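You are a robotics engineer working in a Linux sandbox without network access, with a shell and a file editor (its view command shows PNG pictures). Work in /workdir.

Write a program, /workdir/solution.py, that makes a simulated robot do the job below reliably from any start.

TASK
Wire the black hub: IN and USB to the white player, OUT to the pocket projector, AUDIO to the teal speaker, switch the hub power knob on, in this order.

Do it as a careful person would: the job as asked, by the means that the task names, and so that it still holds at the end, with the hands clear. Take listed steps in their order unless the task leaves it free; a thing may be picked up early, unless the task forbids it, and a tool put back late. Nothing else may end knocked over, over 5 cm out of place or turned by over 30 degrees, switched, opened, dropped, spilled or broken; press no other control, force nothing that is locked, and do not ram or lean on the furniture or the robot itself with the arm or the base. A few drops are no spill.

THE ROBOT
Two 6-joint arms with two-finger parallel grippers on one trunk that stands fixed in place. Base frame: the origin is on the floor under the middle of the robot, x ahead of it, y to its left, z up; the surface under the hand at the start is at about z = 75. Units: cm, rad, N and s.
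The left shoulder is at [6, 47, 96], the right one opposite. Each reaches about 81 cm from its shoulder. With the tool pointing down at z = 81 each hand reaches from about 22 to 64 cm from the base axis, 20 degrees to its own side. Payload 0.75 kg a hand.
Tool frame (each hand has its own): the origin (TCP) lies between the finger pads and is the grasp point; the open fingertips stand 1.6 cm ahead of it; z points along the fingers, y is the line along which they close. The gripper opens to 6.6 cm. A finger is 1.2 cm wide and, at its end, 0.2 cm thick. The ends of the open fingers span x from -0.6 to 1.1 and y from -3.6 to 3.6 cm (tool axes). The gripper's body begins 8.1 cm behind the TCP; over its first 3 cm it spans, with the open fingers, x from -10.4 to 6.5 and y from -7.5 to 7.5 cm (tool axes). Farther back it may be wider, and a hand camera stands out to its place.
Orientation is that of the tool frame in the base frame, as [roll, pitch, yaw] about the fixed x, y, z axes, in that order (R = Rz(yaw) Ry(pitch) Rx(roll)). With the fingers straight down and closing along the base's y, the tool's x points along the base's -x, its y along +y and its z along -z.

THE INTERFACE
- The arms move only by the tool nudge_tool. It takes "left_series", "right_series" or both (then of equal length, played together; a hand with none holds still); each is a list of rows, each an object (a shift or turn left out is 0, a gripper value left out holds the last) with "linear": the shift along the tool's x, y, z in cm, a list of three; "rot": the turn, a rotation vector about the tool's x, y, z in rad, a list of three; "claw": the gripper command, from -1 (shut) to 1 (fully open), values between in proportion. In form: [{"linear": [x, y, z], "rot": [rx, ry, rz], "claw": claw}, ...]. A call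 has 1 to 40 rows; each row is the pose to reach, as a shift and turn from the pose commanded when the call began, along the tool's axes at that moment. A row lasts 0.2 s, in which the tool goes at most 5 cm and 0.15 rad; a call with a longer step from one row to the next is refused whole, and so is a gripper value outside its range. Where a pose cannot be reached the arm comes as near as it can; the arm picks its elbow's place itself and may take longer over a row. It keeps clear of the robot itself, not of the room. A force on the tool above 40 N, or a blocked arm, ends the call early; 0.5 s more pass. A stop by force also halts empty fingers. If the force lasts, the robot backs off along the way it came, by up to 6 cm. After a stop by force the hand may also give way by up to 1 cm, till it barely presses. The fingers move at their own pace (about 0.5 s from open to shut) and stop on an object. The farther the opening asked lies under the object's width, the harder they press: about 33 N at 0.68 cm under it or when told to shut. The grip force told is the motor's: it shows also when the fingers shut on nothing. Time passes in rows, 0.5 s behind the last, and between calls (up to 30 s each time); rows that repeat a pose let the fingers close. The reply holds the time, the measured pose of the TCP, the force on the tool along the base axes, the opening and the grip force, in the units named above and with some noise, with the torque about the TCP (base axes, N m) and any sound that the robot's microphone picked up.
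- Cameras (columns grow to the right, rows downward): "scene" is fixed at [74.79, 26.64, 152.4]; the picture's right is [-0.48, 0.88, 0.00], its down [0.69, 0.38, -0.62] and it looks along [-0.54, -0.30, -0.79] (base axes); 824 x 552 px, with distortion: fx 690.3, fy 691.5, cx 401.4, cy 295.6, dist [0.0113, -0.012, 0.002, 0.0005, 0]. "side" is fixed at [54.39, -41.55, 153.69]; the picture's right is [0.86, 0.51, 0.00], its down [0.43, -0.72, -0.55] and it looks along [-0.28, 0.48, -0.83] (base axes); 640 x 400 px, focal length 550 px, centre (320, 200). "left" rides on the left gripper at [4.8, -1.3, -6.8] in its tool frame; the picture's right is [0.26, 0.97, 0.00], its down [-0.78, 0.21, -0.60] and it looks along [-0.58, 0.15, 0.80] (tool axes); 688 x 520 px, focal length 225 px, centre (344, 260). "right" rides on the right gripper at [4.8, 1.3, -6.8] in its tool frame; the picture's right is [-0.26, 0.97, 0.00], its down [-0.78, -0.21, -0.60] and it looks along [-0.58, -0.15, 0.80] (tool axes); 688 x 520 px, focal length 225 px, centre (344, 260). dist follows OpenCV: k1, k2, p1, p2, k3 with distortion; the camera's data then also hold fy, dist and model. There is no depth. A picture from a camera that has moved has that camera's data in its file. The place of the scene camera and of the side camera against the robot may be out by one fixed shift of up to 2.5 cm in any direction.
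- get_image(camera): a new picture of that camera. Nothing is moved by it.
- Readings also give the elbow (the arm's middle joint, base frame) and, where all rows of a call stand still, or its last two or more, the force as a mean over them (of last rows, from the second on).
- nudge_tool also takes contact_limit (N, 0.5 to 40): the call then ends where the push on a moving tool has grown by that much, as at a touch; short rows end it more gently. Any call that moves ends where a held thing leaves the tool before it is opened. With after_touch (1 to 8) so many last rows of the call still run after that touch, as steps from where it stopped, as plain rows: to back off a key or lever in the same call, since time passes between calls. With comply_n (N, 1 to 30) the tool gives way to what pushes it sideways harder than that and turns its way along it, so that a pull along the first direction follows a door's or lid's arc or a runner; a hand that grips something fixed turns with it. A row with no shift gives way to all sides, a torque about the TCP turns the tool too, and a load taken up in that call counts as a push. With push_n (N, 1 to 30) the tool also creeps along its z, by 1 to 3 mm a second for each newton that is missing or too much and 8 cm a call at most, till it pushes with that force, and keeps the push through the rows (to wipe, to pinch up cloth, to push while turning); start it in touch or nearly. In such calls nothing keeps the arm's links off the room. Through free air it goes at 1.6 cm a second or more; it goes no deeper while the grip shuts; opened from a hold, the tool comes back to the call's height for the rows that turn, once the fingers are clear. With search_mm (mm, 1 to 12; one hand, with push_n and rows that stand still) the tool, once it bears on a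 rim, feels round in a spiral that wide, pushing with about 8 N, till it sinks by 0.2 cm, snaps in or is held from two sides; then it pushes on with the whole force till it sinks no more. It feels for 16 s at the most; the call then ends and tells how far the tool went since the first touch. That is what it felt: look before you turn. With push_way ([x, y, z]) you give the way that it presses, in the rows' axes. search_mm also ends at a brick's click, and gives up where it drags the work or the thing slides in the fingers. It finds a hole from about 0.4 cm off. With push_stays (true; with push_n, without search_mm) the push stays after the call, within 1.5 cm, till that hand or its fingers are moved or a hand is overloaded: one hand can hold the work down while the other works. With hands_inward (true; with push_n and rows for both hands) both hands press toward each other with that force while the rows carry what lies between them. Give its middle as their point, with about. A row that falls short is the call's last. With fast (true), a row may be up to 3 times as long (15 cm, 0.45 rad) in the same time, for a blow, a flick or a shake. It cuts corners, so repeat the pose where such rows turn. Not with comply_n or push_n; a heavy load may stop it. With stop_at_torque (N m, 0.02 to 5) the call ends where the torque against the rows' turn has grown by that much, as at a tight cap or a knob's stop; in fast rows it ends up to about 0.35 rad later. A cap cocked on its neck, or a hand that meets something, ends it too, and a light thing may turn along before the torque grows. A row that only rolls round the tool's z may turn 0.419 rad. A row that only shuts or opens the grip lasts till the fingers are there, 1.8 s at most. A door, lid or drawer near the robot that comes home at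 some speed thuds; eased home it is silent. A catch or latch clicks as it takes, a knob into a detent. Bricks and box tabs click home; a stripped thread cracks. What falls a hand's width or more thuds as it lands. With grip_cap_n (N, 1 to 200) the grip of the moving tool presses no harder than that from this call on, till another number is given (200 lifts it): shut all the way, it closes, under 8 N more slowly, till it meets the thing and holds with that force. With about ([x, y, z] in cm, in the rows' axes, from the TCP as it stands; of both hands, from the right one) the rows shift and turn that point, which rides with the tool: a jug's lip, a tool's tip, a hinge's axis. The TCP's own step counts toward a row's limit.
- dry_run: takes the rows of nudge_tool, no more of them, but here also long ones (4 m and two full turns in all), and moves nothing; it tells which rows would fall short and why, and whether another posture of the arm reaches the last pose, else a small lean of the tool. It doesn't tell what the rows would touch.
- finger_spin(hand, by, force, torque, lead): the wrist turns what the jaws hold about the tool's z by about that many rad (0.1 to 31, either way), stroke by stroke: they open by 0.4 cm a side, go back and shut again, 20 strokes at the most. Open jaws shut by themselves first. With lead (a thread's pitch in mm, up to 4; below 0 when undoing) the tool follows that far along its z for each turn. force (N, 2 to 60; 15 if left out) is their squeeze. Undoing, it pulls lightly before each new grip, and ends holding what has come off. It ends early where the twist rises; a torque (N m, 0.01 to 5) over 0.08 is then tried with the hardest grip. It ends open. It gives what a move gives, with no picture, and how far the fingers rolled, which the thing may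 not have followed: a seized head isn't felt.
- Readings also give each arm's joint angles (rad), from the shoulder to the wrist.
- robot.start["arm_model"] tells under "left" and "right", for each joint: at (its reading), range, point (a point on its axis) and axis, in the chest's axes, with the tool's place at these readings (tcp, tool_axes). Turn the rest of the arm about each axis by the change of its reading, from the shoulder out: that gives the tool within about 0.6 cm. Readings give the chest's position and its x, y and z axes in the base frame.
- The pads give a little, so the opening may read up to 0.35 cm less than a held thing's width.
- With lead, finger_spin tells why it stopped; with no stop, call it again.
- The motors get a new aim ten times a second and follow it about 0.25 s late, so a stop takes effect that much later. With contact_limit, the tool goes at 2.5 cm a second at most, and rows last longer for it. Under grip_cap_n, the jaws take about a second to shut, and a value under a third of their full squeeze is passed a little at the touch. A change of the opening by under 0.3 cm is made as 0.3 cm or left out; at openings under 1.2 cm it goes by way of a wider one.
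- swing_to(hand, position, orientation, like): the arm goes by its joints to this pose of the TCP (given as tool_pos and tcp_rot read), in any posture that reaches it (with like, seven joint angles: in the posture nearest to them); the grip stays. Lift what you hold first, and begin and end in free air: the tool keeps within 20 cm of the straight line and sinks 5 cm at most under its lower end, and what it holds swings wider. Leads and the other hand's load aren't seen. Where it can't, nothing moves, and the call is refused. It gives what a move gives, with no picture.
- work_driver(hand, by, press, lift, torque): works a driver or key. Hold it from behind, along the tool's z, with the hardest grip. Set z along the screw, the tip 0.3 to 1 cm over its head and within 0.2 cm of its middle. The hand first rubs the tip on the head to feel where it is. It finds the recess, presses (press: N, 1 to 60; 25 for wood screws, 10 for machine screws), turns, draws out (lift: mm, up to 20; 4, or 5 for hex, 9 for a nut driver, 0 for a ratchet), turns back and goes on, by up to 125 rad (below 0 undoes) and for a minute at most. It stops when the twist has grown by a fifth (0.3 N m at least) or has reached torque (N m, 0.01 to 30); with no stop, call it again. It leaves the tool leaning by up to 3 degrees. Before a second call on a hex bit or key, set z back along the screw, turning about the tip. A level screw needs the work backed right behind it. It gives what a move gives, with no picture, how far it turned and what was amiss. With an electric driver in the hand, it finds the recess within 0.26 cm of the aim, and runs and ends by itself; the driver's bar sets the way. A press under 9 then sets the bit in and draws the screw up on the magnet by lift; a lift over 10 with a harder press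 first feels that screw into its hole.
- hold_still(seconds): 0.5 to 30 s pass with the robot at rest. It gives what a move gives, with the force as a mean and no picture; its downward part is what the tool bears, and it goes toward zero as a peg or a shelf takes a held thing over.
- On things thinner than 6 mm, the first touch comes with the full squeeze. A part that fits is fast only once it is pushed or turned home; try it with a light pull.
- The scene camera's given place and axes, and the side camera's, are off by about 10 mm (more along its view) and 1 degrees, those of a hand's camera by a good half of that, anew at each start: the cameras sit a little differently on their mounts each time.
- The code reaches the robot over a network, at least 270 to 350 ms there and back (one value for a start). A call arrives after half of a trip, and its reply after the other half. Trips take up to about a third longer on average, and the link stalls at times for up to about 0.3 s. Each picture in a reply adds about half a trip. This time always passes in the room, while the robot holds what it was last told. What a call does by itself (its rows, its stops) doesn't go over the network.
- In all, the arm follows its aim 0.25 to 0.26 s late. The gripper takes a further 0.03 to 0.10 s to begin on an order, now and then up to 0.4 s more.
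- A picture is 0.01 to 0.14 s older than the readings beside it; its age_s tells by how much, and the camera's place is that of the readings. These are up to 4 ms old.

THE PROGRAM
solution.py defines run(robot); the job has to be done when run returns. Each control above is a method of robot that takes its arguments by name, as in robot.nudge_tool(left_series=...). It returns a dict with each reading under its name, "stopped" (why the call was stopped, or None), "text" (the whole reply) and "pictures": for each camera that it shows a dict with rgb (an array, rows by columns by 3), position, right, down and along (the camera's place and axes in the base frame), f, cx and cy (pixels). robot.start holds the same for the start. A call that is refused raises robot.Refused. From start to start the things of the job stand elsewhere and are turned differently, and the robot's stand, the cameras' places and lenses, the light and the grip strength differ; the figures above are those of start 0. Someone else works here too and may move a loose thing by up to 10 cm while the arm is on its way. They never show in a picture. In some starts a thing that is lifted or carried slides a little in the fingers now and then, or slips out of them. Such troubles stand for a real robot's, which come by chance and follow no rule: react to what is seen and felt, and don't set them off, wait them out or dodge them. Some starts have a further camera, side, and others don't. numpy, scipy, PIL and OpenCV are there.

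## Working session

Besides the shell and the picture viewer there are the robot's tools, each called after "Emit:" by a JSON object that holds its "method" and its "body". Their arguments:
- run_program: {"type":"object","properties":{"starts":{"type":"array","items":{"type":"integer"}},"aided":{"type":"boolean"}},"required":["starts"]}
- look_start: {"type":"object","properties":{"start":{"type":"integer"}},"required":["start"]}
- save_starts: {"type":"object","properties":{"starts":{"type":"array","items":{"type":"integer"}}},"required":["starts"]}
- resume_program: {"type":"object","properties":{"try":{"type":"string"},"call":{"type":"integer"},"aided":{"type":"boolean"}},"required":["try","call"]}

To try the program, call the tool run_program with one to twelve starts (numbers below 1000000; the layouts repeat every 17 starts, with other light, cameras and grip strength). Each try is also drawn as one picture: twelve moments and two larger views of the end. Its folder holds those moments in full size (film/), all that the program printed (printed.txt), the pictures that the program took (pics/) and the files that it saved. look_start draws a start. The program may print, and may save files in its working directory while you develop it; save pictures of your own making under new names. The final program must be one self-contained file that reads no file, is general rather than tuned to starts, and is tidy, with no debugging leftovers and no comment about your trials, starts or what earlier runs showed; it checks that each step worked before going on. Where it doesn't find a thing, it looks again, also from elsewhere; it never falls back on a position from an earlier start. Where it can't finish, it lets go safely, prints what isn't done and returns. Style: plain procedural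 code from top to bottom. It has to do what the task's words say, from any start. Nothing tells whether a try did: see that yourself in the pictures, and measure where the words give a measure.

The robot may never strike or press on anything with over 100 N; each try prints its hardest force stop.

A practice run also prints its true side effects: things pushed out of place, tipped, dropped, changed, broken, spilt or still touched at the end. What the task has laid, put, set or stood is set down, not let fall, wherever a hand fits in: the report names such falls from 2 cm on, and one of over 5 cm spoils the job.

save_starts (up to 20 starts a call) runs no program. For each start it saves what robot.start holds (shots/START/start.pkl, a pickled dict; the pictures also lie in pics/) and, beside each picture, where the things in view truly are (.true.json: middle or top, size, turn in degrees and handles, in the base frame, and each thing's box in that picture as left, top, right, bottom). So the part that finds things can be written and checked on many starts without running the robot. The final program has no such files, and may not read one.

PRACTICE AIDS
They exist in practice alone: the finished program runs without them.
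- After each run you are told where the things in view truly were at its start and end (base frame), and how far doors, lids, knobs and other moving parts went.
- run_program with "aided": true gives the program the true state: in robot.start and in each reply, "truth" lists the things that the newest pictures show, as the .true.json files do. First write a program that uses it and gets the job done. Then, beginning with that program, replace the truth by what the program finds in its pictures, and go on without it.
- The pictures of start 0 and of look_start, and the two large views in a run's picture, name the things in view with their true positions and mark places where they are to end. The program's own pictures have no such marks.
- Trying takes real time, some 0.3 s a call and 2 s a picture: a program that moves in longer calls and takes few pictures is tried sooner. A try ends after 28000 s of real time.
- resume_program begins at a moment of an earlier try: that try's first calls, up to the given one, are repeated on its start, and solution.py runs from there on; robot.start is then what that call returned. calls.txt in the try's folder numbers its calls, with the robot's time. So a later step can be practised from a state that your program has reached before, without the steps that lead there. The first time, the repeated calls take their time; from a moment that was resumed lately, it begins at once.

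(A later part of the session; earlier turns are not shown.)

```bash
cd /workdir; cp solution.py keep_v1.py; grep -v -E "register|s off |glide|press|stops so far" runs/010_start0/notes.txt | cut -c1-230
```

```text
17 32s fit right 8 [48.54 2.7 74.98 -0.02] [0.04 0.43 -0.51 -4.26 -1.87 1.59] [-0.14 0.22 0.63] [-0.4 -0.54 0.04]
34 65s fit left 16 [47.24 3.88 74.93 0] [-0.04 0.16 0.01 0.22 -1.64 -2.5] [0.19 -0.22 -0.5] [0.03 -0.49 0.11]
34 65s MARK red
36 68s search red [([-8.0, 19.9, 0.6], 67, 0.97), ([-4.2, 18.3, 0.6], 68, 0.8)]
36 68s PLAN red hub IN left [25 0] 1.50
38 75s near [-4.14 18.41 0.54] 68.67 0.89 moved [0.02 0.07 -0.06] || est-true [0.23 0.08 -0.04] yaw 68 tilt 90
43 82s down [-4.14 18.39 0.56] 0.69 || est-true [0.24 0.05 -0.02] yaw 68 tilt 90
45 84s gripped 1.89 prior [-0.99 0 1.99] fit [-0.9 -0.03 1.96] [0.08 0.01 -0.41] 0.67 free [0.02 -0 -0.01] [-0.02 -0.3 -0.19] 0.68 || est-true [0.23 0.06 -0.01] yaw 68 tilt 90
48 90s held free [0.02 0.09 -0.03] [-0.11 -0.05 0.98] 0.71 || est-true [0.16 0.03 -0.04] yaw 1 tilt 91
50 93s held free [0.18 0.1 0.05] [-0.06 -5.16 0.19] 0.71 || est-true [0.16 0.01 -0.05] yaw 1 tilt 91
62 110s TEXT heard: snap
62 110s RESULT red hub IN snap 20 0.09 [0 0]
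66 115s seated hub IN [-0.04 0.04 0.01] [-0.01 0.1 -0.05] 0.81 || est-true [0.21 0.04 0.01] yaw 0 tilt 90
67 117s MARK red
69 120s search red [([-8.9, 16.4, 0.6], 53, 0.97)]
69 120s PLAN red player VIDEO left [25 0] 1.50
71 126s near [-8.79 16.55 0.55] 53.90 0.99 moved [0.07 0.1 -0.04] || est-true [0.27 0.03 -0.03] yaw 54 tilt 90
76 133s down [-8.78 16.57 0.52] 0.90 || est-true [0.29 0.06 -0.07] yaw 54 tilt 90
78 135s gripped 1.89 prior [-1.02 0 2.04] fit [-0.93 0.01 1.99] [-0.12 0.09 0.17] 0.68 free [-0.02 0 0.01] [-0.04 0.22 0.1] 0.69 || est-true [0.27 0.06 -0.03] yaw 54 tilt 90
81 141s held free [0.14 0.05 -0.06] [-0.02 -1.71 0.04] 0.91 || est-true [0.23 0.02 -0.03] yaw 0 tilt 91
83 144s held free [0.06 0.06 -0.03] [0.13 -0.61 0.4] 0.76 || est-true [0.28 0.06 -0.09] yaw 0 tilt 90
95 161s TEXT heard: snap
95 161s RESULT red player VIDEO snap 20 0.03 [0 0]
99 166s seated player VIDEO [0.1 0.03 -0.07] [-0.36 2.58 -0.01] 0.94 || est-true [0.35 0.03 -0.09] yaw 0 tilt 87
100 168s MARK white
102 171s search white [([-14.0, 21.4, 0.5], 67, 0.89), ([-18.0, 23.0, 0.5], 70, 0.64)]
102 171s PLAN white hub USB left [25 0] 1.50
104 177s near [-14.02 21.28 0.54] 67.04 0.68 moved [-0.01 -0.11 -0] || est-true [0.2 -0.03 0.05] yaw 67 tilt 90
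109 184s down [-14.02 21.33 0.52] 0.28 || est-true [0.21 0.02 0.04] yaw 67 tilt 90
109 184s MISS white the plug is not between the fingers
112 190s MARK white
114 194s search white [([-14.0, 21.4, 0.5], 67, 0.9), ([-18.0, 23.0, 0.5], 69, 0.62)]
114 194s PLAN white hub USB left [25 0] 2.10
116 201s near [-14.01 21.26 0.54] 67.05 0.66 moved [-0 -0.16 -0] || est-true [0.21 -0.05 0.05] yaw 67 tilt 90
121 208s down [-14.03 21.3 0.5] 0.29 || est-true [0.2 -0.02 0.04] yaw 67 tilt 90
121 208s MISS white the plug is not between the fingers
124 214s MARK white
126 218s search white [([-14.0, 21.4, 0.5], 67, 0.89), ([-18.0, 23.0, 0.5], 69, 0.63)]
126 218s PLAN white hub USB left [25 0] 1.10
128 224s near [-14.01 21.27 0.53] 67.20 0.70 moved [0.03 -0.15 -0.02] || est-true [0.21 -0.05 0.04] yaw 67 tilt 90
133 231s down [-14.04 21.34 0.51] 0.28 || est-true [0.2 0.02 0.04] yaw 67 tilt 90
133 231s MISS white the plug is not between the fingers
136 237s MARK white
138 242s search white [([-14.0, 21.4, 0.5], 67, 0.9), ([-18.0, 23.0, 0.5], 70, 0.62)]
138 242s PLAN white hub USB left [25 0] 1.50
140 248s near [-14.02 21.27 0.54] 67.14 0.68 moved [-0.01 -0.17 -0.01] || est-true [0.2 -0.04 0.05] yaw 67 tilt 90
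145 255s down [-14 21.32 0.51] 0.33 || est-true [0.22 0.01 0.04] yaw 67 tilt 90
147 257s gripped 1.59 prior [-1 0 2.11] fit [-0.9 -0.02 2.08] [0.02 0.36 -0.01] 0.31 free [0.04 0.01 -0.03] [-0.01 0.19 0.04] 0.32 || est-true [0.25 -0.1 -0.03] yaw 67 tilt 90
150 264s held free [0.03 0.04 -0] [0.07 -0.16 0.41] 0.45 || est-true [0.17 -0.04 0.04] yaw 1 tilt 91
152 266s held free [0.18 0.06 0.07] [0.02 -4.36 -0.07] 0.51 || est-true [0.09 -0.05 -0.03] yaw 1 tilt 91
160 278s RESULT white hub USB NO 9 0.76 [0 0]
163 281s held free [0.2 0.06 0.02] [0.01 -3.39 -0.29] 0.52 || est-true [0.09 -0.03 -0.05] yaw 0 tilt 90
165 283s held free [0.05 0.02 0.1] [-0.02 -2.41 -0.16] 0.51 || est-true [0.09 -0.01 0.02] yaw 0 tilt 90
173 294s RESULT white hub USB NO 9 0.79 [0 0]
176 298s held free [0.18 0.06 0.01] [-0.02 -2.43 -0.23] 0.50 || est-true [0.16 -0.03 -0.05] yaw 0 tilt 90
178 300s held free [0.09 0.03 0.09] [0.01 -3.23 -0.34] 0.52 || est-true [0.09 -0.01 0.01] yaw 0 tilt 90
186 311s RESULT white hub USB NO 9 0.99 [0 0.12]
189 314s held free [0.17 0.07 -0.13] [-0.07 1.88 -0.21] 0.52 || est-true [0.14 0.02 -0.04] yaw 0 tilt 86
191 316s held free [0.17 0.06 -0.12] [-0.06 1.84 -0.24] 0.54 || est-true [0.09 -0.02 -0.04] yaw 0 tilt 86
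199 328s RESULT white hub USB NO 9 0.98 [0 -0.12]
202 331s held free [0.15 0.06 -0.11] [-0.05 2.16 -0.23] 0.53 || est-true [0.17 -0.03 -0.04] yaw 0 tilt 86
204 333s held free [0.17 0.06 -0.12] [-0.06 1.89 -0.28] 0.54 || est-true [0.11 0.03 -0.05] yaw 0 tilt 86
217 352s TEXT heard: snap
217 352s RESULT white hub USB snap 23 0.12 [0.12 0]
221 357s seated hub USB [0.04 0.05 -0] [-0.15 0.82 -0.32] 0.72 || est-true [0.29 0.06 -0.08] yaw 0 tilt 88
222 359s MARK white
224 361s search white [([-17.8, 23.2, 0.5], 66, 0.61)]
224 361s PLAN white player USB left [25 0] 1.50
226 368s near [-17.81 23.04 0.55] 65.41 0.68 moved [0.02 -0.13 -0] || est-true [0.16 -0.05 0.06] yaw 66 tilt 90
231 375s down [-17.81 23.06 0.53] 0.33 || est-true [0.17 -0.03 0.05] yaw 66 tilt 90
233 377s gripped 1.59 prior [-1 0 1.98] fit [-0.9 -0.02 1.95] [-0.01 0.46 -0.1] 0.35 free [0.02 -0 -0.01] [-0.02 0.86 0.13] 0.38 || est-true [0.26 0 0.06] yaw 66 tilt 90
236 384s held free [0.29 0.06 0.03] [-0.05 -3.14 -0.08] 0.22 || est-true [0.22 -0.03 0.02] yaw 1 tilt 91
238 386s held free [0.12 0.08 -0.03] [0.07 -1.81 0.32] 0.42 || est-true [0.16 0.01 -0.01] yaw 0 tilt 91
246 398s RESULT white player USB NO 9 0.81 [0 0]
249 401s held free [0.11 0.08 -0.04] [0.02 -1.29 0.38] 0.42 || est-true [0.23 0.02 -0.01] yaw 0 tilt 91
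251 403s held free [0.07 0.05 0.1] [0.02 -3.69 -0.02] 0.33 || est-true [0.18 -0.02 0.03] yaw 1 tilt 91
262 418s TEXT heard: snap
262 418s RESULT white player USB snap 17 0.22 [0 0]
266 423s seated player USB [-0.1 0.04 0.02] [0.41 -0.8 0.48] 0.69 || est-true [0.25 0.03 -0.01] yaw 0 tilt 91
267 425s MARK blue
270 432s search blue [([-7.7, -22.8, 0.6], -85, 1.0), ([-3.4, -22.5, 0.6], -85, 0.81)]
270 432s PLAN blue hub OUT right [25 4.58] 1.50
272 439s near [-3.47 -22.41 0.58] -85.60 1.00 moved [-0.02 0.06 -0.02] || est-true [0.19 0.03 -0] yaw -86 tilt 90
277 446s down [-3.45 -22.41 0.54] 0.99 || est-true [0.22 0.03 -0.03] yaw -86 tilt 90
279 448s gripped 1.92 prior [-0.88 0 2] fit [-0.75 -0.04 1.97] [-0.55 -0.49 -1.04] 0.75 free [0.06 -0.02 -0.03] [-0.31 -0.58 -0.05] 0.79 || est-true [0.26 0.05 -0.01] yaw -86 tilt 90
282 455s held free [0.04 0.04 0.07] [-0.24 -1.99 0.32] 0.80 || est-true [0.09 -0.02 0.05] yaw 0 tilt 91
284 458s held free [0.07 0.03 0.05] [-0.3 -2.26 0.39] 0.84 || est-true [0.05 -0.04 0.02] yaw 0 tilt 90
300 481s RESULT blue hub OUT NO 29 0.66 [0 0]
303 484s held free [0.05 0.05 0.03] [-0.27 -1.43 0.46] 0.86 || est-true [0.06 0.02 -0.02] yaw 0 tilt 90
305 486s held free [0.06 0.05 0.03] [-0.34 -1.47 0.45] 0.86 || est-true [0.16 -0.04 0.05] yaw 0 tilt 90
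320 508s TEXT heard: snap
320 508s RESULT blue hub OUT snap 29 0.04 [0 0]
324 513s seated hub OUT [-0.03 0.01 0.01] [-0.24 0.13 -0.15] 0.98 || est-true [0.22 0.02 0.01] yaw 0 tilt 90
325 515s MARK blue
327 518s search blue [([-8.5, -12.3, 0.6], -50, 0.53)]
327 518s PLAN blue projector VIDEO right [25 0] 1.50
329 524s near [-8.59 -12.53 0.61] -51.60 1.00 moved [-0.11 -0.22 0.01] || est-true [0.22 -0.05 0.01] yaw -52 tilt 90
334 531s down [-8.6 -12.55 0.6] 0.95 || est-true [0.23 -0.07 0.01] yaw -52 tilt 90
336 533s gripped 1.89 prior [-0.94 -0 2.01] fit [-0.86 0.03 2.01] [-0.21 0.22 -0.15] 0.87 free [0.02 -0.01 -0.01] [-0.05 -0.21 0] 0.88 || est-true [0.2 0.02 0.01] yaw -52 tilt 90
339 538s held free [0.04 -0.01 -0.02] [0.08 -0.08 -0.22] 0.83 || est-true [0.25 0.02 0.07] yaw -1 tilt 90
341 541s held free [0.03 0.01 0.05] [0.12 -1.4 0.06] 0.83 || est-true [0.2 0.05 0.09] yaw 0 tilt 90
353 558s TEXT heard: snap
353 558s RESULT blue projector VIDEO snap 20 -0.06 [0 0]
357 563s seated projector VIDEO [0.08 -0 -0] [0.21 0.09 -0.1] 0.98 || est-true [0.33 0 0] yaw 0 tilt 90
358 565s MARK green
360 568s search green [([-16.6, -27.1, 0.6], -69, 1.0), ([-12.7, -25.6, 0.6], -69, 1.0)]
360 568s PLAN green hub AUDIO right [25 0] 1.50
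362 574s near [-12.65 -25.53 0.67] -68.84 1.00 moved [0.09 0.04 0.07] || est-true [0.31 -0.03 0.05] yaw -69 tilt 90
367 581s down [-12.67 -25.43 0.7] 1.00 || est-true [0.28 0.07 0.07] yaw -69 tilt 90
369 583s gripped 1.05 prior [-0.98 0 1.78] fit [-0.85 0.02 1.77] [-0.03 0.34 -0.66] 0.79 free [0.06 -0.02 -0.04] [-0 -0.58 0.01] 0.82 || est-true [0.3 0.06 0.1] yaw -69 tilt 90
372 589s held free [0.08 -0.02 -0.05] [-0.01 -1.03 -0.13] 0.71 || est-true [0.12 0 0.06] yaw 0 tilt 89
374 592s held free [0.11 -0.02 -0.04] [-0.01 -0.81 -0.04] 0.75 || est-true [0.1 0.01 0.13] yaw 0 tilt 89
382 603s RESULT green hub AUDIO NO 9 1.35 [0 0]
385 606s held free [0.11 -0.02 -0.04] [-0.01 -0.67 0.04] 0.73 || est-true [0.12 0.05 0.12] yaw 0 tilt 89
387 608s held free [0.09 -0.01 -0.04] [-0.01 -0.73 0.2] 0.73 || est-true [0.08 0.08 0.09] yaw 0 tilt 89
395 620s RESULT green hub AUDIO NO 9 1.44 [0 0]
398 623s held free [0.11 -0.01 -0.04] [-0.02 -1.13 0.2] 0.71 || est-true [0.09 0.05 0.1] yaw 0 tilt 89
400 625s held free [0.12 -0.02 -0.04] [-0.02 -1.4 0.23] 0.76 || est-true [0.15 -0.02 0.08] yaw 0 tilt 89
411 640s TEXT heard: snap
411 640s RESULT green hub AUDIO snap 17 0.06 [0 0.12]
415 645s seated hub AUDIO [-0.01 0.02 0.1] [0.05 -2.67 0.66] 0.98 || est-true [0.19 0 0.03] yaw 0 tilt 90
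416 647s MARK green
418 650s search green [([-15.6, -29.5, 0.6], -62, 1.0)]
418 650s PLAN green speaker AUDIO right [25 0] 1.50
420 656s near [-15.5 -29.47 0.67] -62.41 1.00 moved [0.06 0.01 0.07] || est-true [0.31 -0.14 0.05] yaw -62 tilt 90
425 663s down [-15.49 -29.36 0.72] 0.98 || est-true [0.31 -0.03 0.09] yaw -62 tilt 90
427 665s gripped 1.08 prior [-0.92 0 1.79] fit [-0.79 0.03 1.79] [-0.04 0.42 -0.58] 0.73 free [0.05 -0.02 -0.04] [-0.01 -0.37 -0] 0.75 || est-true [0.35 0.07 0.12] yaw -63 tilt 90
430 671s held free [0.16 -0.06 -0.09] [-0.02 -2.67 -0.14] 0.67 || est-true [0.2 0.08 0.1] yaw 0 tilt 89
432 674s held free [0.14 -0.03 -0.05] [-0.01 -1.91 0.06] 0.76 || est-true [0.14 0.05 0.14] yaw 0 tilt 89
443 690s TEXT heard: snap
443 690s RESULT green speaker AUDIO snap 17 0.01 [0 0]
447 694s seated speaker AUDIO [0.11 0.03 0.08] [-0.02 -2.83 -0.06] 0.90 || est-true [0.31 0 0.01] yaw 0 tilt 89
448 697s MARK knob
451 704s knob left [26 -43.15 48.7] 47.90 [0]
457 719s turned [0.12 -0.56 0.5] [-5.49 4.02 1.5]
461 726s knob left [26 -43.15 48.7] -43.35 [90]
```

View /workdir/runs/010_start0/film.png

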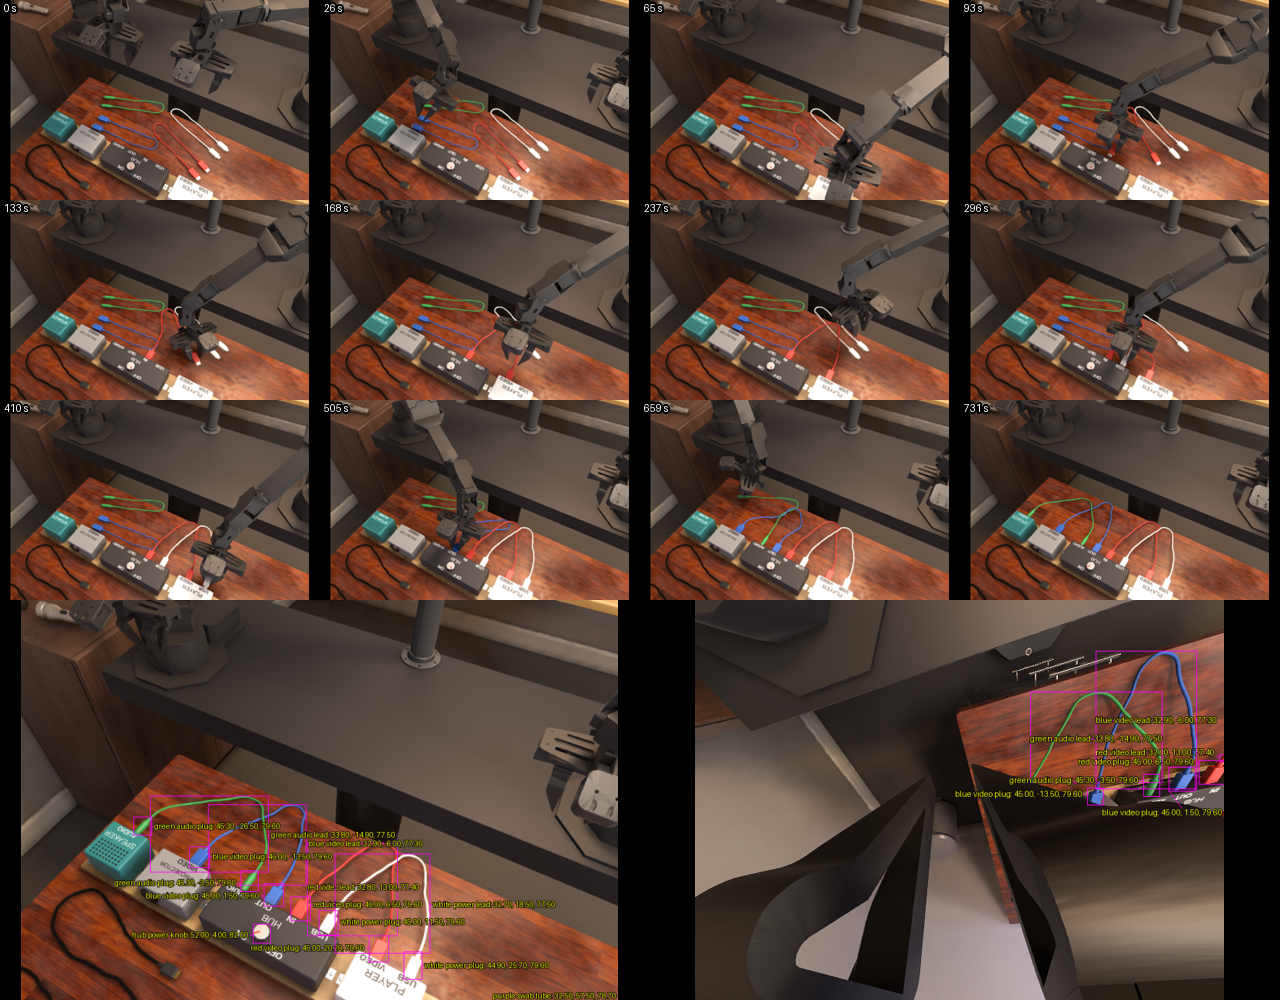

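```bash
cd /workdir && ls && wc -l src/*.py && cat mk.sh && cat src/a_head.py src/b_arm.py
```

```text
D.pkl
M.pkl
M2.pkl
__pycache__
am.py
ba.py
base.py
ds.py
geo.py
init_e.pkl
keep_v1.py
kin.py
mk.sh
mk2.py
mont.py
pics
runs
shots
solution.py
src
start0
t2.py
t3.py
t4.py
t5.py
t6.py
t7.py
t8.py
t9.py
t_stiff.py
tab.py
v
vis.py
   62 src/a_head.py
  231 src/b_arm.py
  227 src/c_board.py
   39 src/d_survey.py
   60 src/dev.py
  182 src/e_plugs.py
  380 src/f_job.py
   24 src/x0.py
   64 src/x1.py
   35 src/x2.py
   18 src/x3.py
   34 src/x4.py
   25 src/x5.py
   12 src/x6.py
 1393 total
#!/bin/bash
cd /workdir/src; cat a_head.py b_arm.py c_board.py d_survey.py e_plugs.py f_job.py $X dev.py > ../solution.py
if [ -n "$1" ]; then echo "RESUME = '$(ls /workdir/runs/$1)'" >> ../solution.py; fi
python3 -m py_compile ../solution.py
"""Wire the hub to the player, the projector and the speaker, then switch it on.

All places are in the board frame (cm): x = 0 is the devices' socket face and x runs into
them, y = 0 is the hub's middle and y runs to the left, z = 0 is the table top.
"""
from types import SimpleNamespace

import cv2
import numpy as np
from scipy.spatial.transform import Rotation

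HANDS = ("left", "right")
SIDE = {"left": 1, "right": -1}
OTHER = {"left": "right", "right": "left"}
X, Y, Z = np.eye(3)
TABLE_HEIGHT = 75.0
FULL_OPENING = 6.6

# Sockets: printed word, y, letter height, ink (1 light, -1 dark), height of the device.
SOCKETS = {
    "hub USB": ("USB", 7.5, 0.95, 1, 6.2),
    "hub IN": ("IN", 2.5, 0.95, 1, 6.2),
    "hub OUT": ("OUT", -2.5, 0.95, 1, 6.2),
    "hub AUDIO": ("AUDIO", -7.5, 0.88, 1, 6.2),
    "player USB": ("USB", 21.7, 0.95, -1, 6.2),
    "player VIDEO": ("VIDEO", 16.3, 0.9, -1, 6.2),
    "projector VIDEO": ("VIDEO", -17.5, 0.9, -1, 6.2),
    "speaker AUDIO": ("AUDIO", -30.53, 0.88, 1, 6.8),
}
SOCKET_Z = 4.6

S = SimpleNamespace()


class Trouble(Exception):
    """A step that could not be done."""


class Miss(Trouble):
    """An attempt that failed and may be made again."""


def turn(vector):
    return cv2.Rodrigues(np.asarray(vector, float))[0]


def turn_of(matrix):
    return Rotation.from_matrix(matrix).as_rotvec()


def norm(vector):
    return float(np.linalg.norm(vector))


def wrap(angle):
    return (angle + np.pi) % (2 * np.pi) - np.pi


def tool_axes(heading=0.0, tilt=0.0, lean=0.0):
    """Fingers down, tilted ahead along the heading, the wrist leaning to its right."""
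    return turn(heading * Z) @ turn(lean * X) @ turn(-tilt * Y) @ np.diag([-1.0, 1.0, -1.0])


# ---------------------------------------------------------------- arms

JOINTS = [0, 1, 3, 4, 5, 6]
# How far each joint stays behind its command when it rises, and when it falls (rad).
LAG_UP = np.array([3.0, 8.0, 10.0, 1.5, 2.0, 3.0]) / 1000
LAG_DOWN = np.array([-2.5, -19.0, -4.0, -2.0, -6.0, -3.0]) / 1000
SLACK = np.array([0.6, 0.5, 0.8, 2.0, 2.0, 4.0]) / 1000
STIFFNESS = np.array([63.0, 210.0, 220.0, 60.0, 110.0, 11.0])
REACH = 59.2


def read_pose(reply, hand):
    return (np.array(reply[hand + "_tool_pos"], float),
            Rotation.from_euler("xyz", reply[hand + "_tcp_rot"]).as_matrix())


def load_arm(start, hand):
    model = start["arm_model"][hand]
    chest, axes = np.array(start["chest position"]), np.array(start["chest axes"]).T
    spin = np.array(model["axis"])[JOINTS] @ axes.T
    p, R = read_pose(start, hand)
    picture = start["pictures"][hand]
    return SimpleNamespace(
        at=np.array(model["at"])[JOINTS], range=np.array(model["range"])[JOINTS],
        points=chest + np.array(model["point"])[JOINTS] @ axes.T,
        axes=spin / np.linalg.norm(spin, axis=1)[:, None], tcp=p, tool=R,
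        eye=R.T @ (picture["position"] - p), eye_axes=R.T @ picture_axes(picture),
        q=np.array(model["at"])[JOINTS], command=(p, R), lost=False,
        opening=start[hand + "_opening"], force=np.zeros(3))


def picture_axes(picture):
    return Rotation.from_matrix(np.array([picture[k] for k in ("right", "down", "along")]).T).as_matrix()


def forward(hand, q):
    """Tool pose, joint points and joint axes in the base frame."""
    arm = S.arm[hand]
    R, shift, points, axes = np.eye(3), np.zeros(3), [], []
    for point, axis, angle in zip(arm.points, arm.axes, q - arm.at):
        points.append(R @ point + shift)
        axes.append(R @ axis)
        R = R @ turn(axis * angle)
        shift = points[-1] - R @ point
    return R @ arm.tcp + shift, R @ arm.tool, np.array(points), np.array(axes)


def jacobian(point, points, axes):
    return np.vstack([np.cross(axes, point - points).T, axes.T])


def inverse(hand, p, R, q):
    """Joint angles near q for a base frame pose; None where there are none."""
    for _ in range(40):
        now_p, now_R, points, axes = forward(hand, q)
        step = np.linalg.solve(jacobian(now_p, points, axes), np.r_[p - now_p, turn_of(R @ now_R.T)])
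        size = np.abs(step).max()
        q = q + step * min(1.0, 0.35 / max(size, 1e-9))
        if size < 1e-4:
            return q
    return None


def errors_of(hand):
    """This arm's joint offsets and camera mount errors, as calibrated so far."""
    first = 4 + 12 * HANDS.index(hand)
    return S.fit[first:first + 6], S.fit[first + 6:first + 9], S.fit[first + 9:first + 12]


def to_board(p, R):
    back = turn(-S.fit[3] * Z)
    return back @ (p - S.fit[:3]), back @ R


def to_base(p, R):
    ahead = turn(S.fit[3] * Z)
    return ahead @ np.asarray(p, float) + S.fit[:3], ahead @ R


def tool_pose(hand, q=None):
    """Where the tool truly is, in the board frame."""
    q = S.arm[hand].q if q is None else q
    return to_board(*forward(hand, q + errors_of(hand)[0])[:2])


def joints_for(hand, p, R, near):
    offsets = errors_of(hand)[0]
    q = inverse(hand, *to_base(p, R), near + offsets)
    if q is None:
        raise Trouble(f"the {hand} hand does not reach {np.round(p, 1)}")
    return q - offsets


def stretch(hand, p, R):
    """Distance from the shoulder to the wrist at this tool pose."""
    arm = S.arm[hand]
    p, R = to_base(p, R)
    return norm(p + R @ arm.tool.T @ (arm.points[4] - arm.tcp) - arm.points[1])


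def within_reach(hand, p, R, limit):
    """The pose, drawn toward the shoulder as far as the arm's length asks."""
    p = np.asarray(p, float)
    shoulder = to_board(S.arm[hand].points[1], R)[0]
    for _ in range(4):
        way = (shoulder - p) * [1, 1, 0]
        p = p + way / norm(way) * max(0, stretch(hand, p, R) - limit)
    return p, R


def reaches(hand, p, R):
    """Whether the arm gets to this pose from its usual posture, with room in every joint."""
    if stretch(hand, p, R) > REACH:
        return False
    arm = S.arm[hand]
    q, (p0, R0) = arm.at, tool_pose(hand, arm.at)
    for share in (0.25, 0.5, 0.75, 1):
        pose = within_reach(hand, p0 + (p - p0) * share, turn(turn_of(R @ R0.T) * share) @ R0, REACH)
        q = inverse(hand, *to_base(*pose), q)
        if q is None:
            return False
    q = q - errors_of(hand)[0]
    return bool((q > arm.range[:, 0] + 0.12).all() and (q < arm.range[:, 1] - 0.12).all() and q[4] > 0.25)


def take_readings(reply):
    for hand in HANDS:
        arm = S.arm[hand]
        angles = np.array(reply[hand + "_joint angles"])[JOINTS]
        q = inverse(hand, *read_pose(reply, hand), angles)
        arm.q = angles if q is None else q
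        arm.opening = reply[hand + "_opening"]
        force = reply.get(hand + "_mean force", reply[hand + "_force"])
        arm.force = turn(-S.fit[3] * Z) @ force
    S.reply = reply
    S.snapped = S.snapped or "snap" in reply["text"]


def send(hand, aims, opening=None, **options):
    """Play joint aims as rows; True if the call ran to its end."""
    arm = S.arm[hand]
    for first in range(0, len(aims), 40):
        p0, R0 = arm.command
        rows = []
        for q in aims[first:first + 40]:
            p, R = forward(hand, q)[:2]
            rows.append({"linear": (R0.T @ (p - p0)).tolist(), "rot": turn_of(R0.T @ R).tolist()})
        if opening is not None:
            rows[0]["claw"] = float(np.clip(2 * opening / FULL_OPENING - 1, -1, 1))
        take_readings(S.robot.nudge_tool(**{hand + "_series": rows}, **options))
        arm.command = p, R
        if S.reply["stopped"]:
            arm.command, arm.lost = forward(hand, arm.q)[:2], True
            return False
    return True


def commanded_joints(hand):
    arm = S.arm[hand]
    q = inverse(hand, *arm.command, arm.q)
    return arm.q if q is None else q


def aims_along(hand, poses, step):
    """Joint aims that lead the tool straight through the poses in spite of friction."""
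    arm = S.arm[hand]
    (p0, R0), path = tool_pose(hand), [arm.q]
    for p, R in poses:
        shift, spin = np.asarray(p, float) - p0, turn_of(R @ R0.T)
        count = int(np.ceil(max(norm(shift) / step, norm(spin) / 0.1, 1e-6)))
        for k in range(1, count + 1):
            pose = within_reach(hand, p0 + shift * k / count, turn(spin * k / count) @ R0, REACH + 0.6)
            path.append(joints_for(hand, *pose, path[-1]))
        p0, R0 = np.asarray(p, float), R
    lag, aims, anchor = commanded_joints(hand) - arm.q, [], arm.q
    for before, q in zip(path, path[1:]):
        going = np.abs(q - anchor) > SLACK
        wanted = np.where(going, np.where(q > anchor, LAG_UP, LAG_DOWN), lag)
        anchor = np.where(going, q, anchor)
        if not aims or np.abs(wanted - lag).max() > 0.012:
            aims.append((before + (q - before) * (0.5 if aims else 0.0)) + lag + 0.7 * (wanted - lag))
        lag = wanted
        aims.append(q + lag)
    return aims, path


def move(hand, poses, step=3.0, opening=None, rest=0, **options):
    aims, _ = aims_along(hand, poses, step)
    return send(hand, aims + aims[-1:] * rest, opening, **options)


def glide(hand, p, R, way, distances):
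    """Close in on the pose along one direction, steering out the drift; returns the aim's correction."""
    correction = np.zeros(3)
    for k, distance in enumerate(distances):
        target = p - way * distance
        aims, _ = aims_along(hand, [(target + correction, R)], 1.0)
        if not send(hand, aims[:-1] + [creeping_aim(hand, target + correction, R, way)]):
            raise Miss(f"the {hand} hand was stopped")
        error = tool_pose(hand)[0] - target
        correction = np.clip(correction - (0.6 if k else 0.4) * error, -0.8, 0.8)
        note('glide', distance, error, correction)
    return correction


def creeping_aim(hand, p, R, way, force=(0, 0, 0), point=None):
    """Joint aims for a pose reached along this way, with the force at that point on top."""
    q = joints_for(hand, p, R, S.arm[hand].q)
    rising = np.clip((joints_for(hand, p + 0.1 * way, R, q) - q) / 0.001, -1, 1)
    _, _, points, axes = forward(hand, q + errors_of(hand)[0])
    levers = jacobian(to_base(p if point is None else point, R)[0], points, axes)[:3] / 100
    strain = np.clip(levers.T @ turn(S.fit[3] * Z) @ force / STIFFNESS, -0.11, 0.11)
    return q + (LAG_UP + LAG_DOWN + (LAG_UP - LAG_DOWN) * rising) / 2 + strain


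def regain(hand):
    """After a stop the commanded pose is not known; in free air, command a known one."""
    arm = S.arm[hand]
    if arm.lost:
        p, R = forward(hand, arm.q)[:2]
        take_readings(S.robot.swing_to(hand=hand, position=p.tolist(), like=S.reply[hand + "_joint angles"],
                                       orientation=Rotation.from_matrix(R).as_euler("xyz").tolist()))
        arm.command, arm.lost = (p, R), False
        note('regained', 1000 * (commanded_joints(hand) - arm.q))


def grip(hand, opening, **options):
    send(hand, [commanded_joints(hand)], opening, **options)
    return S.arm[hand].opening
```

```bash
cd /workdir && cat src/c_board.py src/d_survey.py
```

```text
# ---------------------------------------------------------------- the board's lettering

def arc(x, y, rx, ry, first, last):
    return [(x + rx * np.cos(a), y + ry * np.sin(a)) for a in np.radians(np.linspace(first, last, 13))]


# Bold letters, 100 units high: advance and pen strokes.
GLYPHS = {
    "A": (105, [[(11, -9), (50, 98), (55, 98), (94, -9)], [(28, 33), (77, 33)]]),
    "B": (105, [[(20, -9), (20, 109)], [(20, 92)] + arc(60, 72, 22, 20, 90, -90) + [(20, 52)],
                arc(62, 30, 26, 22, 90, -90) + [(20, 8)]]),
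    "D": (105, [[(20, -9), (20, 109)], [(20, 92)] + arc(50, 50, 38, 42, 90, -90) + [(20, 8)]]),
    "E": (97, [[(20, -9), (20, 109)], [(20, 92), (80, 92)], [(20, 51), (76, 51)], [(20, 8), (83, 8)]]),
    "F": (89, [[(20, -9), (20, 109)], [(20, 92), (76, 92)], [(20, 48), (74, 48)]]),
    "I": (40, [[(20, -9), (20, 109)]]),
    "N": (105, [[(19, -9), (19, 109)], [(86, -9), (86, 109)], [(22, 100), (83, 0)]]),
    "O": (113, [arc(56.5, 50, 40, 43, 0, 180) + arc(56.5, 50, 40, 43, 180, 360)]),
    "S": (97, [arc(48, 73, 30, 20, 15, 250) + arc(49, 28, 32, 21, 70, -168)]),
    "T": (89, [[(10, 92), (79, 92)], [(44.5, 92), (44.5, -9)]]),
    "U": (105, [[(19, 109)] + arc(52.5, 39, 33.5, 32, 180, 360) + [(86, 109)]]),
    "V": (97, [[(9, 109), (46, 3), (51, 3), (88, 109)]]),
}
MARGIN = 45


def make_label(word, middle, down, height, ink):
    """A printed word: its bitmap, the boxes round its letters and where its pixels lie."""
    width = sum(GLYPHS[letter][0] for letter in word) + 2 * MARGIN
    bitmap, x, letters = np.zeros((100 + 2 * MARGIN, width), np.uint8), MARGIN, []
    for letter in word:
        advance, strokes = GLYPHS[letter]
        for stroke in strokes:
            line = [((x + u - 0.5) * 8, (MARGIN + 99.5 - v) * 8) for u, v in stroke]
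            cv2.polylines(bitmap, [np.int32(line)], False, 255, 17, cv2.LINE_AA, 3)
        if letter != "I":
            letters.append((x - 12, x + advance + 12))
        x += advance
    bitmap[:MARGIN - 1] = bitmap[MARGIN + 101:] = 0
    axes = np.array([-Y, down]) * height / 100
    return SimpleNamespace(
        bitmap=cv2.GaussianBlur(np.float32(bitmap) * ink, (0, 0), 2), letters=letters,
        word=[(MARGIN - 20, width - MARGIN + 20)], axes=axes, facing=np.cross(down, -Y),
        corner=np.array(middle) - (np.array(bitmap.shape[::-1]) - 1) / 2 @ axes)


def make_labels():
    labels = [make_label("OFF", (6.665, 3.057, 6.2), -X, 0.923, 1),
              make_label("ON", (6.675, -2.716, 6.2), -X, 0.94, 1)]
    for word, y, height, ink, top in SOCKETS.values():
        labels.append(make_label(word, (0, y + 0.007, SOCKET_Z - 2), -Z, height, ink))
        narrow = 0.977 if word in ("USB", "OUT") else 1
        labels.append(make_label(word, (0.86, y + 0.01, top), -X, height * narrow, ink))
    return labels


def project(camera, points):
    local = (np.asarray(points, float) - camera.p) @ camera.R
    return local[..., :2] / np.maximum(local[..., 2:], 1e-3) * camera.f + camera.centre


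def shifted(camera, change):
    return SimpleNamespace(**{**vars(camera), "p": camera.p + change[:3], "R": turn(change[3:]) @ camera.R})


def best_match(grey, template, mask, corner, reach):
    """Score and sub-pixel shift of the masked template near its expected corner."""
    size, count = np.array(template.shape[::-1]), float(mask.sum())
    low, high = np.maximum(corner - reach, 0), np.minimum(corner + size + reach, grey.shape[::-1])
    if count < 45 or (high - low < size + 3).any():
        return 0, None
    window = grey[low[1]:high[1], low[0]:high[0]]
    window = window - window.mean()
    template = (template - (template * mask).sum() / count) * mask
    total = cv2.matchTemplate(window, mask, cv2.TM_CCORR)
    spread = cv2.matchTemplate(window * window, mask, cv2.TM_CCORR) - total ** 2 / count
    score = cv2.matchTemplate(window, template / (norm(template) + 1e-9), cv2.TM_CCORR)
    score /= np.sqrt(np.maximum(spread, 0) + 4 * count)
    _, best, _, (i, j) = cv2.minMaxLoc(score)
    if not (0 < i < score.shape[1] - 1 and 0 < j < score.shape[0] - 1):
        return 0, None
    z = score[j - 1:j + 2, i - 1:i + 2].astype(float)
    slope = np.array([z[1, 2] - z[1, 0], z[2, 1] - z[0, 1]]) / 2
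    twist = (z[2, 2] + z[0, 0] - z[0, 2] - z[2, 0]) / 4
    bend = np.array([[z[1, 2] + z[1, 0] - 2 * z[1, 1], twist], [twist, z[2, 1] + z[0, 1] - 2 * z[1, 1]]])
    if np.linalg.det(bend) < 1e-5:
        return 0, None
    return best, low - corner + [i, j] + np.clip(-np.linalg.solve(bend, slope), -1, 1)


def match_lettering(grey, camera, reach, whole_words, least):
    """Pairs of a point on the board and the pixel where its word or letter is seen, best first."""
    found = []
    for label in S.labels:
        rows, columns = label.bitmap.shape
        outline = np.float32([(0, 0), (columns - 1, 0), (columns - 1, rows - 1), (0, rows - 1)])
        points = label.corner + outline @ label.axes
        sight, pixels = camera.p - points.mean(0), project(camera, points)
        low, high = np.floor(pixels.min(0)).astype(int) - 3, np.ceil(pixels.max(0)).astype(int) + 4
        if (sight @ label.facing < 0.15 * norm(sight) or (high - low).max() > 400
                or ((points - camera.p) @ camera.R[:, 2]).min() < 2
                or (high < 0).any() or (low > grey.shape[::-1]).any()):
            continue
        warp = cv2.getPerspectiveTransform(outline, np.float32((pixels - low) * 3 + 1))
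        drawn = cv2.warpPerspective(label.bitmap, warp, tuple((high - low) * 3))
        drawn = cv2.GaussianBlur(drawn, (0, 0), 2.2)[1::3, 1::3]
        for left, right in label.word if whole_words else label.letters:
            top, bottom = MARGIN - 25, MARGIN + 125
            box = label.corner + np.array([(left, top), (right, top), (right, bottom), (left, bottom)]) @ label.axes
            quad = project(camera, box)
            a, b = np.floor(quad.min(0)).astype(int), np.ceil(quad.max(0)).astype(int) + 1
            template = drawn[a[1] - low[1]:b[1] - low[1], a[0] - low[0]:b[0] - low[0]]
            mask = cv2.fillConvexPoly(np.zeros(template.shape, np.float32), np.int32((quad - a) * 8), 1, 8, 3)
            score, shift = best_match(grey, template, mask, a, reach)
            if score > least:
                found.append((score, box.mean(0), project(camera, box.mean(0)) + shift))
    found.sort(key=lambda match: -match[0])
    return np.array([match[1] for match in found]), np.array([match[2] for match in found])


def pixel_jacobian(camera, points):
    """How the points' pixels change with the camera's shift and turn."""
    sight = points - camera.p
    local = sight @ camera.R
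    rates = np.zeros((len(points), 2, 3))
    rates[:, 0, 0] = rates[:, 1, 1] = camera.f / local[:, 2]
    rates[:, :, 2] = -camera.f * local[:, :2] / local[:, 2:] ** 2
    rates = rates @ camera.R.T
    return np.concatenate([-rates, np.cross(rates, sight[:, None])], 2)


def fit_camera(guess, trust, points, pixels, noise):
    """The camera pose that explains the matches, its information matrix and the pixel errors."""
    change = np.zeros(6)
    for k in range(10):
        camera = shifted(guess, change)
        miss, rates = pixels - project(camera, points), pixel_jacobian(camera, points)
        weight = 1 / (1 + (miss ** 2).sum(1) / (2 * noise * max(1, 2.0 ** (5 - k))) ** 2) / noise ** 2
        information = np.einsum("n,nij,nik->jk", weight, rates, rates)
        change += np.linalg.solve(information + trust, np.einsum("n,nij,ni->j", weight, rates, miss) - trust @ change)
    camera = shifted(guess, change)
    return camera, information, np.linalg.norm(pixels - project(camera, points), axis=1)


def register(rgb, guess, doubt):
    """True camera pose from the lettering, with its information matrix; None if too little shows."""
    grey = np.float32(rgb) @ np.float32([0.3, 0.5, 0.2])
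    trust = np.linalg.inv(doubt)
    spread = np.sqrt(np.diag(doubt))
    reach = int(np.clip(3 * guess.f * (spread[:3].max() / max(guess.p[2], 10) + spread[3:].max()), 5, 130))
    best = (5 if reach < 12 else 11, None, None)
    for point, pixel in list(zip(*match_lettering(grey, guess, reach, True, 0.55)))[:8]:
        camera = fit_camera(guess, trust, point[None], pixel[None], 1)[0]
        for near, words, least, noise in ((min(reach, 12), True, 0.6, 1.5), (4, True, 0.65, 0.7),
                                          (3, False, 0.75, 0.4), (2, False, 0.78, 0.2)):
            points, pixels = match_lettering(grey, camera, near, words, least)
            if not len(points):
                break
            camera, information, miss = fit_camera(guess, trust, points, pixels, noise)
        else:
            if (miss < 0.6).sum() > best[0]:
                best = (miss < 0.6).sum(), camera, information
        if best[1] is not None and (reach < 12 or best[0] > 24):
            break
    note("register", reach, best[0] if best[1] is not None else 0)
    return best[1:]


# ---------------------------------------------------------------- calibration

# Fitted: the board's place and turn; for each arm six joint offsets and its camera's shift and turn.
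ARM_DOUBT = [0.02, 0.012, 0.012, 0.07, 0.05, 0.05, 0.6, 0.6, 0.6, 0.01, 0.01, 0.01]
FIT_DOUBT = np.array([10, 10, 1.0, 0.08] + 2 * ARM_DOUBT)
PICTURE_NOISE = np.diag(np.array([0.025] * 3 + [0.0012] * 3) ** 2)


def camera_at(hand, q):
    """The hand camera's pose in the board frame, and how it depends on the fitted values."""
    arm = S.arm[hand]
    offsets, shift, spin = errors_of(hand)
    p, R, points, axes = forward(hand, q + offsets)
    eye = p + R @ (arm.eye + shift)
    rates, first = np.zeros((6, len(S.fit))), 4 + 12 * HANDS.index(hand)
    rates[:3, :3] = -np.eye(3)
    rates[:, 3] = -np.r_[np.cross(Z, eye - S.fit[:3]), Z]
    rates[:, first:first + 6] = jacobian(eye, points, axes)
    rates[:3, first + 6:first + 9] = rates[3:, first + 9:first + 12] = R
    return (*to_board(eye, R @ turn(spin) @ arm.eye_axes), np.kron(np.eye(2), turn(-S.fit[3] * Z)) @ rates)


def calibrate():
    """Fit the board's place and the arms' errors to all sightings of the lettering."""
    for _ in range(3):
        total, pull = np.diag(FIT_DOUBT ** -2.0), (S.guess - S.fit) / FIT_DOUBT ** 2
        for hand, q, camera, weight in S.sightings:
            p, R, rates = camera_at(hand, q)
            miss = np.r_[camera.p - p, turn_of(camera.R @ R.T)]
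            if len(S.sightings) > 8:
                weight = weight / max(1, np.sqrt(miss @ weight @ miss / 20))
            total += rates.T @ weight @ rates
            pull += rates.T @ weight @ miss
        S.doubt = np.linalg.inv(total)
        S.fit = S.fit + S.doubt @ pull


def look(hand, learn=True):
    """Take a picture; any lettering in it improves the calibration."""
    picture = S.robot.get_image(camera=hand)["pictures"][hand]
    arm = S.arm[hand]
    R = picture_axes(picture) @ arm.eye_axes.T
    q = inverse(hand, picture["position"] - R @ arm.eye, R, arm.q)
    arm.q = arm.q if q is None else q
    p, R, rates = camera_at(hand, arm.q)
    view = SimpleNamespace(p=p, R=R, f=picture["f"], centre=np.array([picture["cx"], picture["cy"]]),
                           rgb=picture["rgb"], hand=hand, q=arm.q, opening=arm.opening)
    seen, information = register(view.rgb, view, rates @ S.doubt @ rates.T + 16 * PICTURE_NOISE)
    view.true = seen
    if seen is not None:
        note("off", seen.p - p, np.degrees(turn_of(seen.R @ R.T)))
    if seen is not None and learn:
        weight = information @ np.linalg.inv(np.eye(6) + PICTURE_NOISE @ information)
        S.sightings.append((hand, arm.q, SimpleNamespace(p=seen.p, R=seen.R), weight))
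        calibrate()
        view.p, view.R, _ = camera_at(hand, arm.q)
    keep(view)
    return view



# ---------------------------------------------------------------- survey

def look_at(hand, target, distance, R, opening=None):
    """A picture with the target in the open part of the view, short of the fingertips."""
    p = np.asarray(target, float) - R @ (S.arm[hand].eye + distance * np.array([-0.12, 0, 1]))
    move(hand, [within_reach(hand, p, R, REACH - 1)], opening=opening)
    return look(hand)


def park(hand):
    """Up and to the hand's own side, clear of the work and of the other arm."""
    p, R = tool_pose(hand)
    move(hand, [((p[0], p[1], max(p[2], 16)), R), to_board(np.array([24, 36 * SIDE[hand], 100.0]), tool_axes())])


def find_board(hand):
    """Look over the table from one place after another till the lettering shows."""
    for x, y in ((48, 6), (46, 18), (38, 6), (46, -4), (56, 14), (38, 26)):
        if not S.sightings:
            S.guess[:2] = S.fit[:2] = x, (y - 4) * SIDE[hand]
        look_at(hand, to_board(np.array([x, y * SIDE[hand], 80.0]), np.eye(3))[0], 28, tool_axes(0, 0.3), 2.0)
        if any(sighting[0] == hand for sighting in S.sightings):
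            return
    raise Trouble(f"the {hand} hand's camera does not find the hub")


def survey(hand):
    """Views of the lettering from varied postures calibrate this arm and its camera."""
    find_board(hand)
    side = SIDE[hand]
    for y, distance, heading, tilt, lean in ((9, 21, 0, 0.45, 0), (10, 18, -0.8, 0.3, 0), (7, 17, 0.7, 0.35, -0.1),
                                             (14, 18, 0, 0, -0.4), (16, 16, 0, 0.6, 0.3), (6, 15, -0.3, 0.55, 0),
                                             (19, 16, 0.1, 0.1, 0)):
        look_at(hand, (1, y * side, 5.5), distance, tool_axes(heading * side, tilt, lean * side))
    note('fit', hand, len(S.sightings), S.fit[:4], np.degrees(errors_of(hand)[0]), errors_of(hand)[1], np.degrees(errors_of(hand)[2]))
    if sum(sighting[0] == hand for sighting in S.sightings) < 4:
        raise Trouble(f"the {hand} hand's camera sees too little of the lettering")
```

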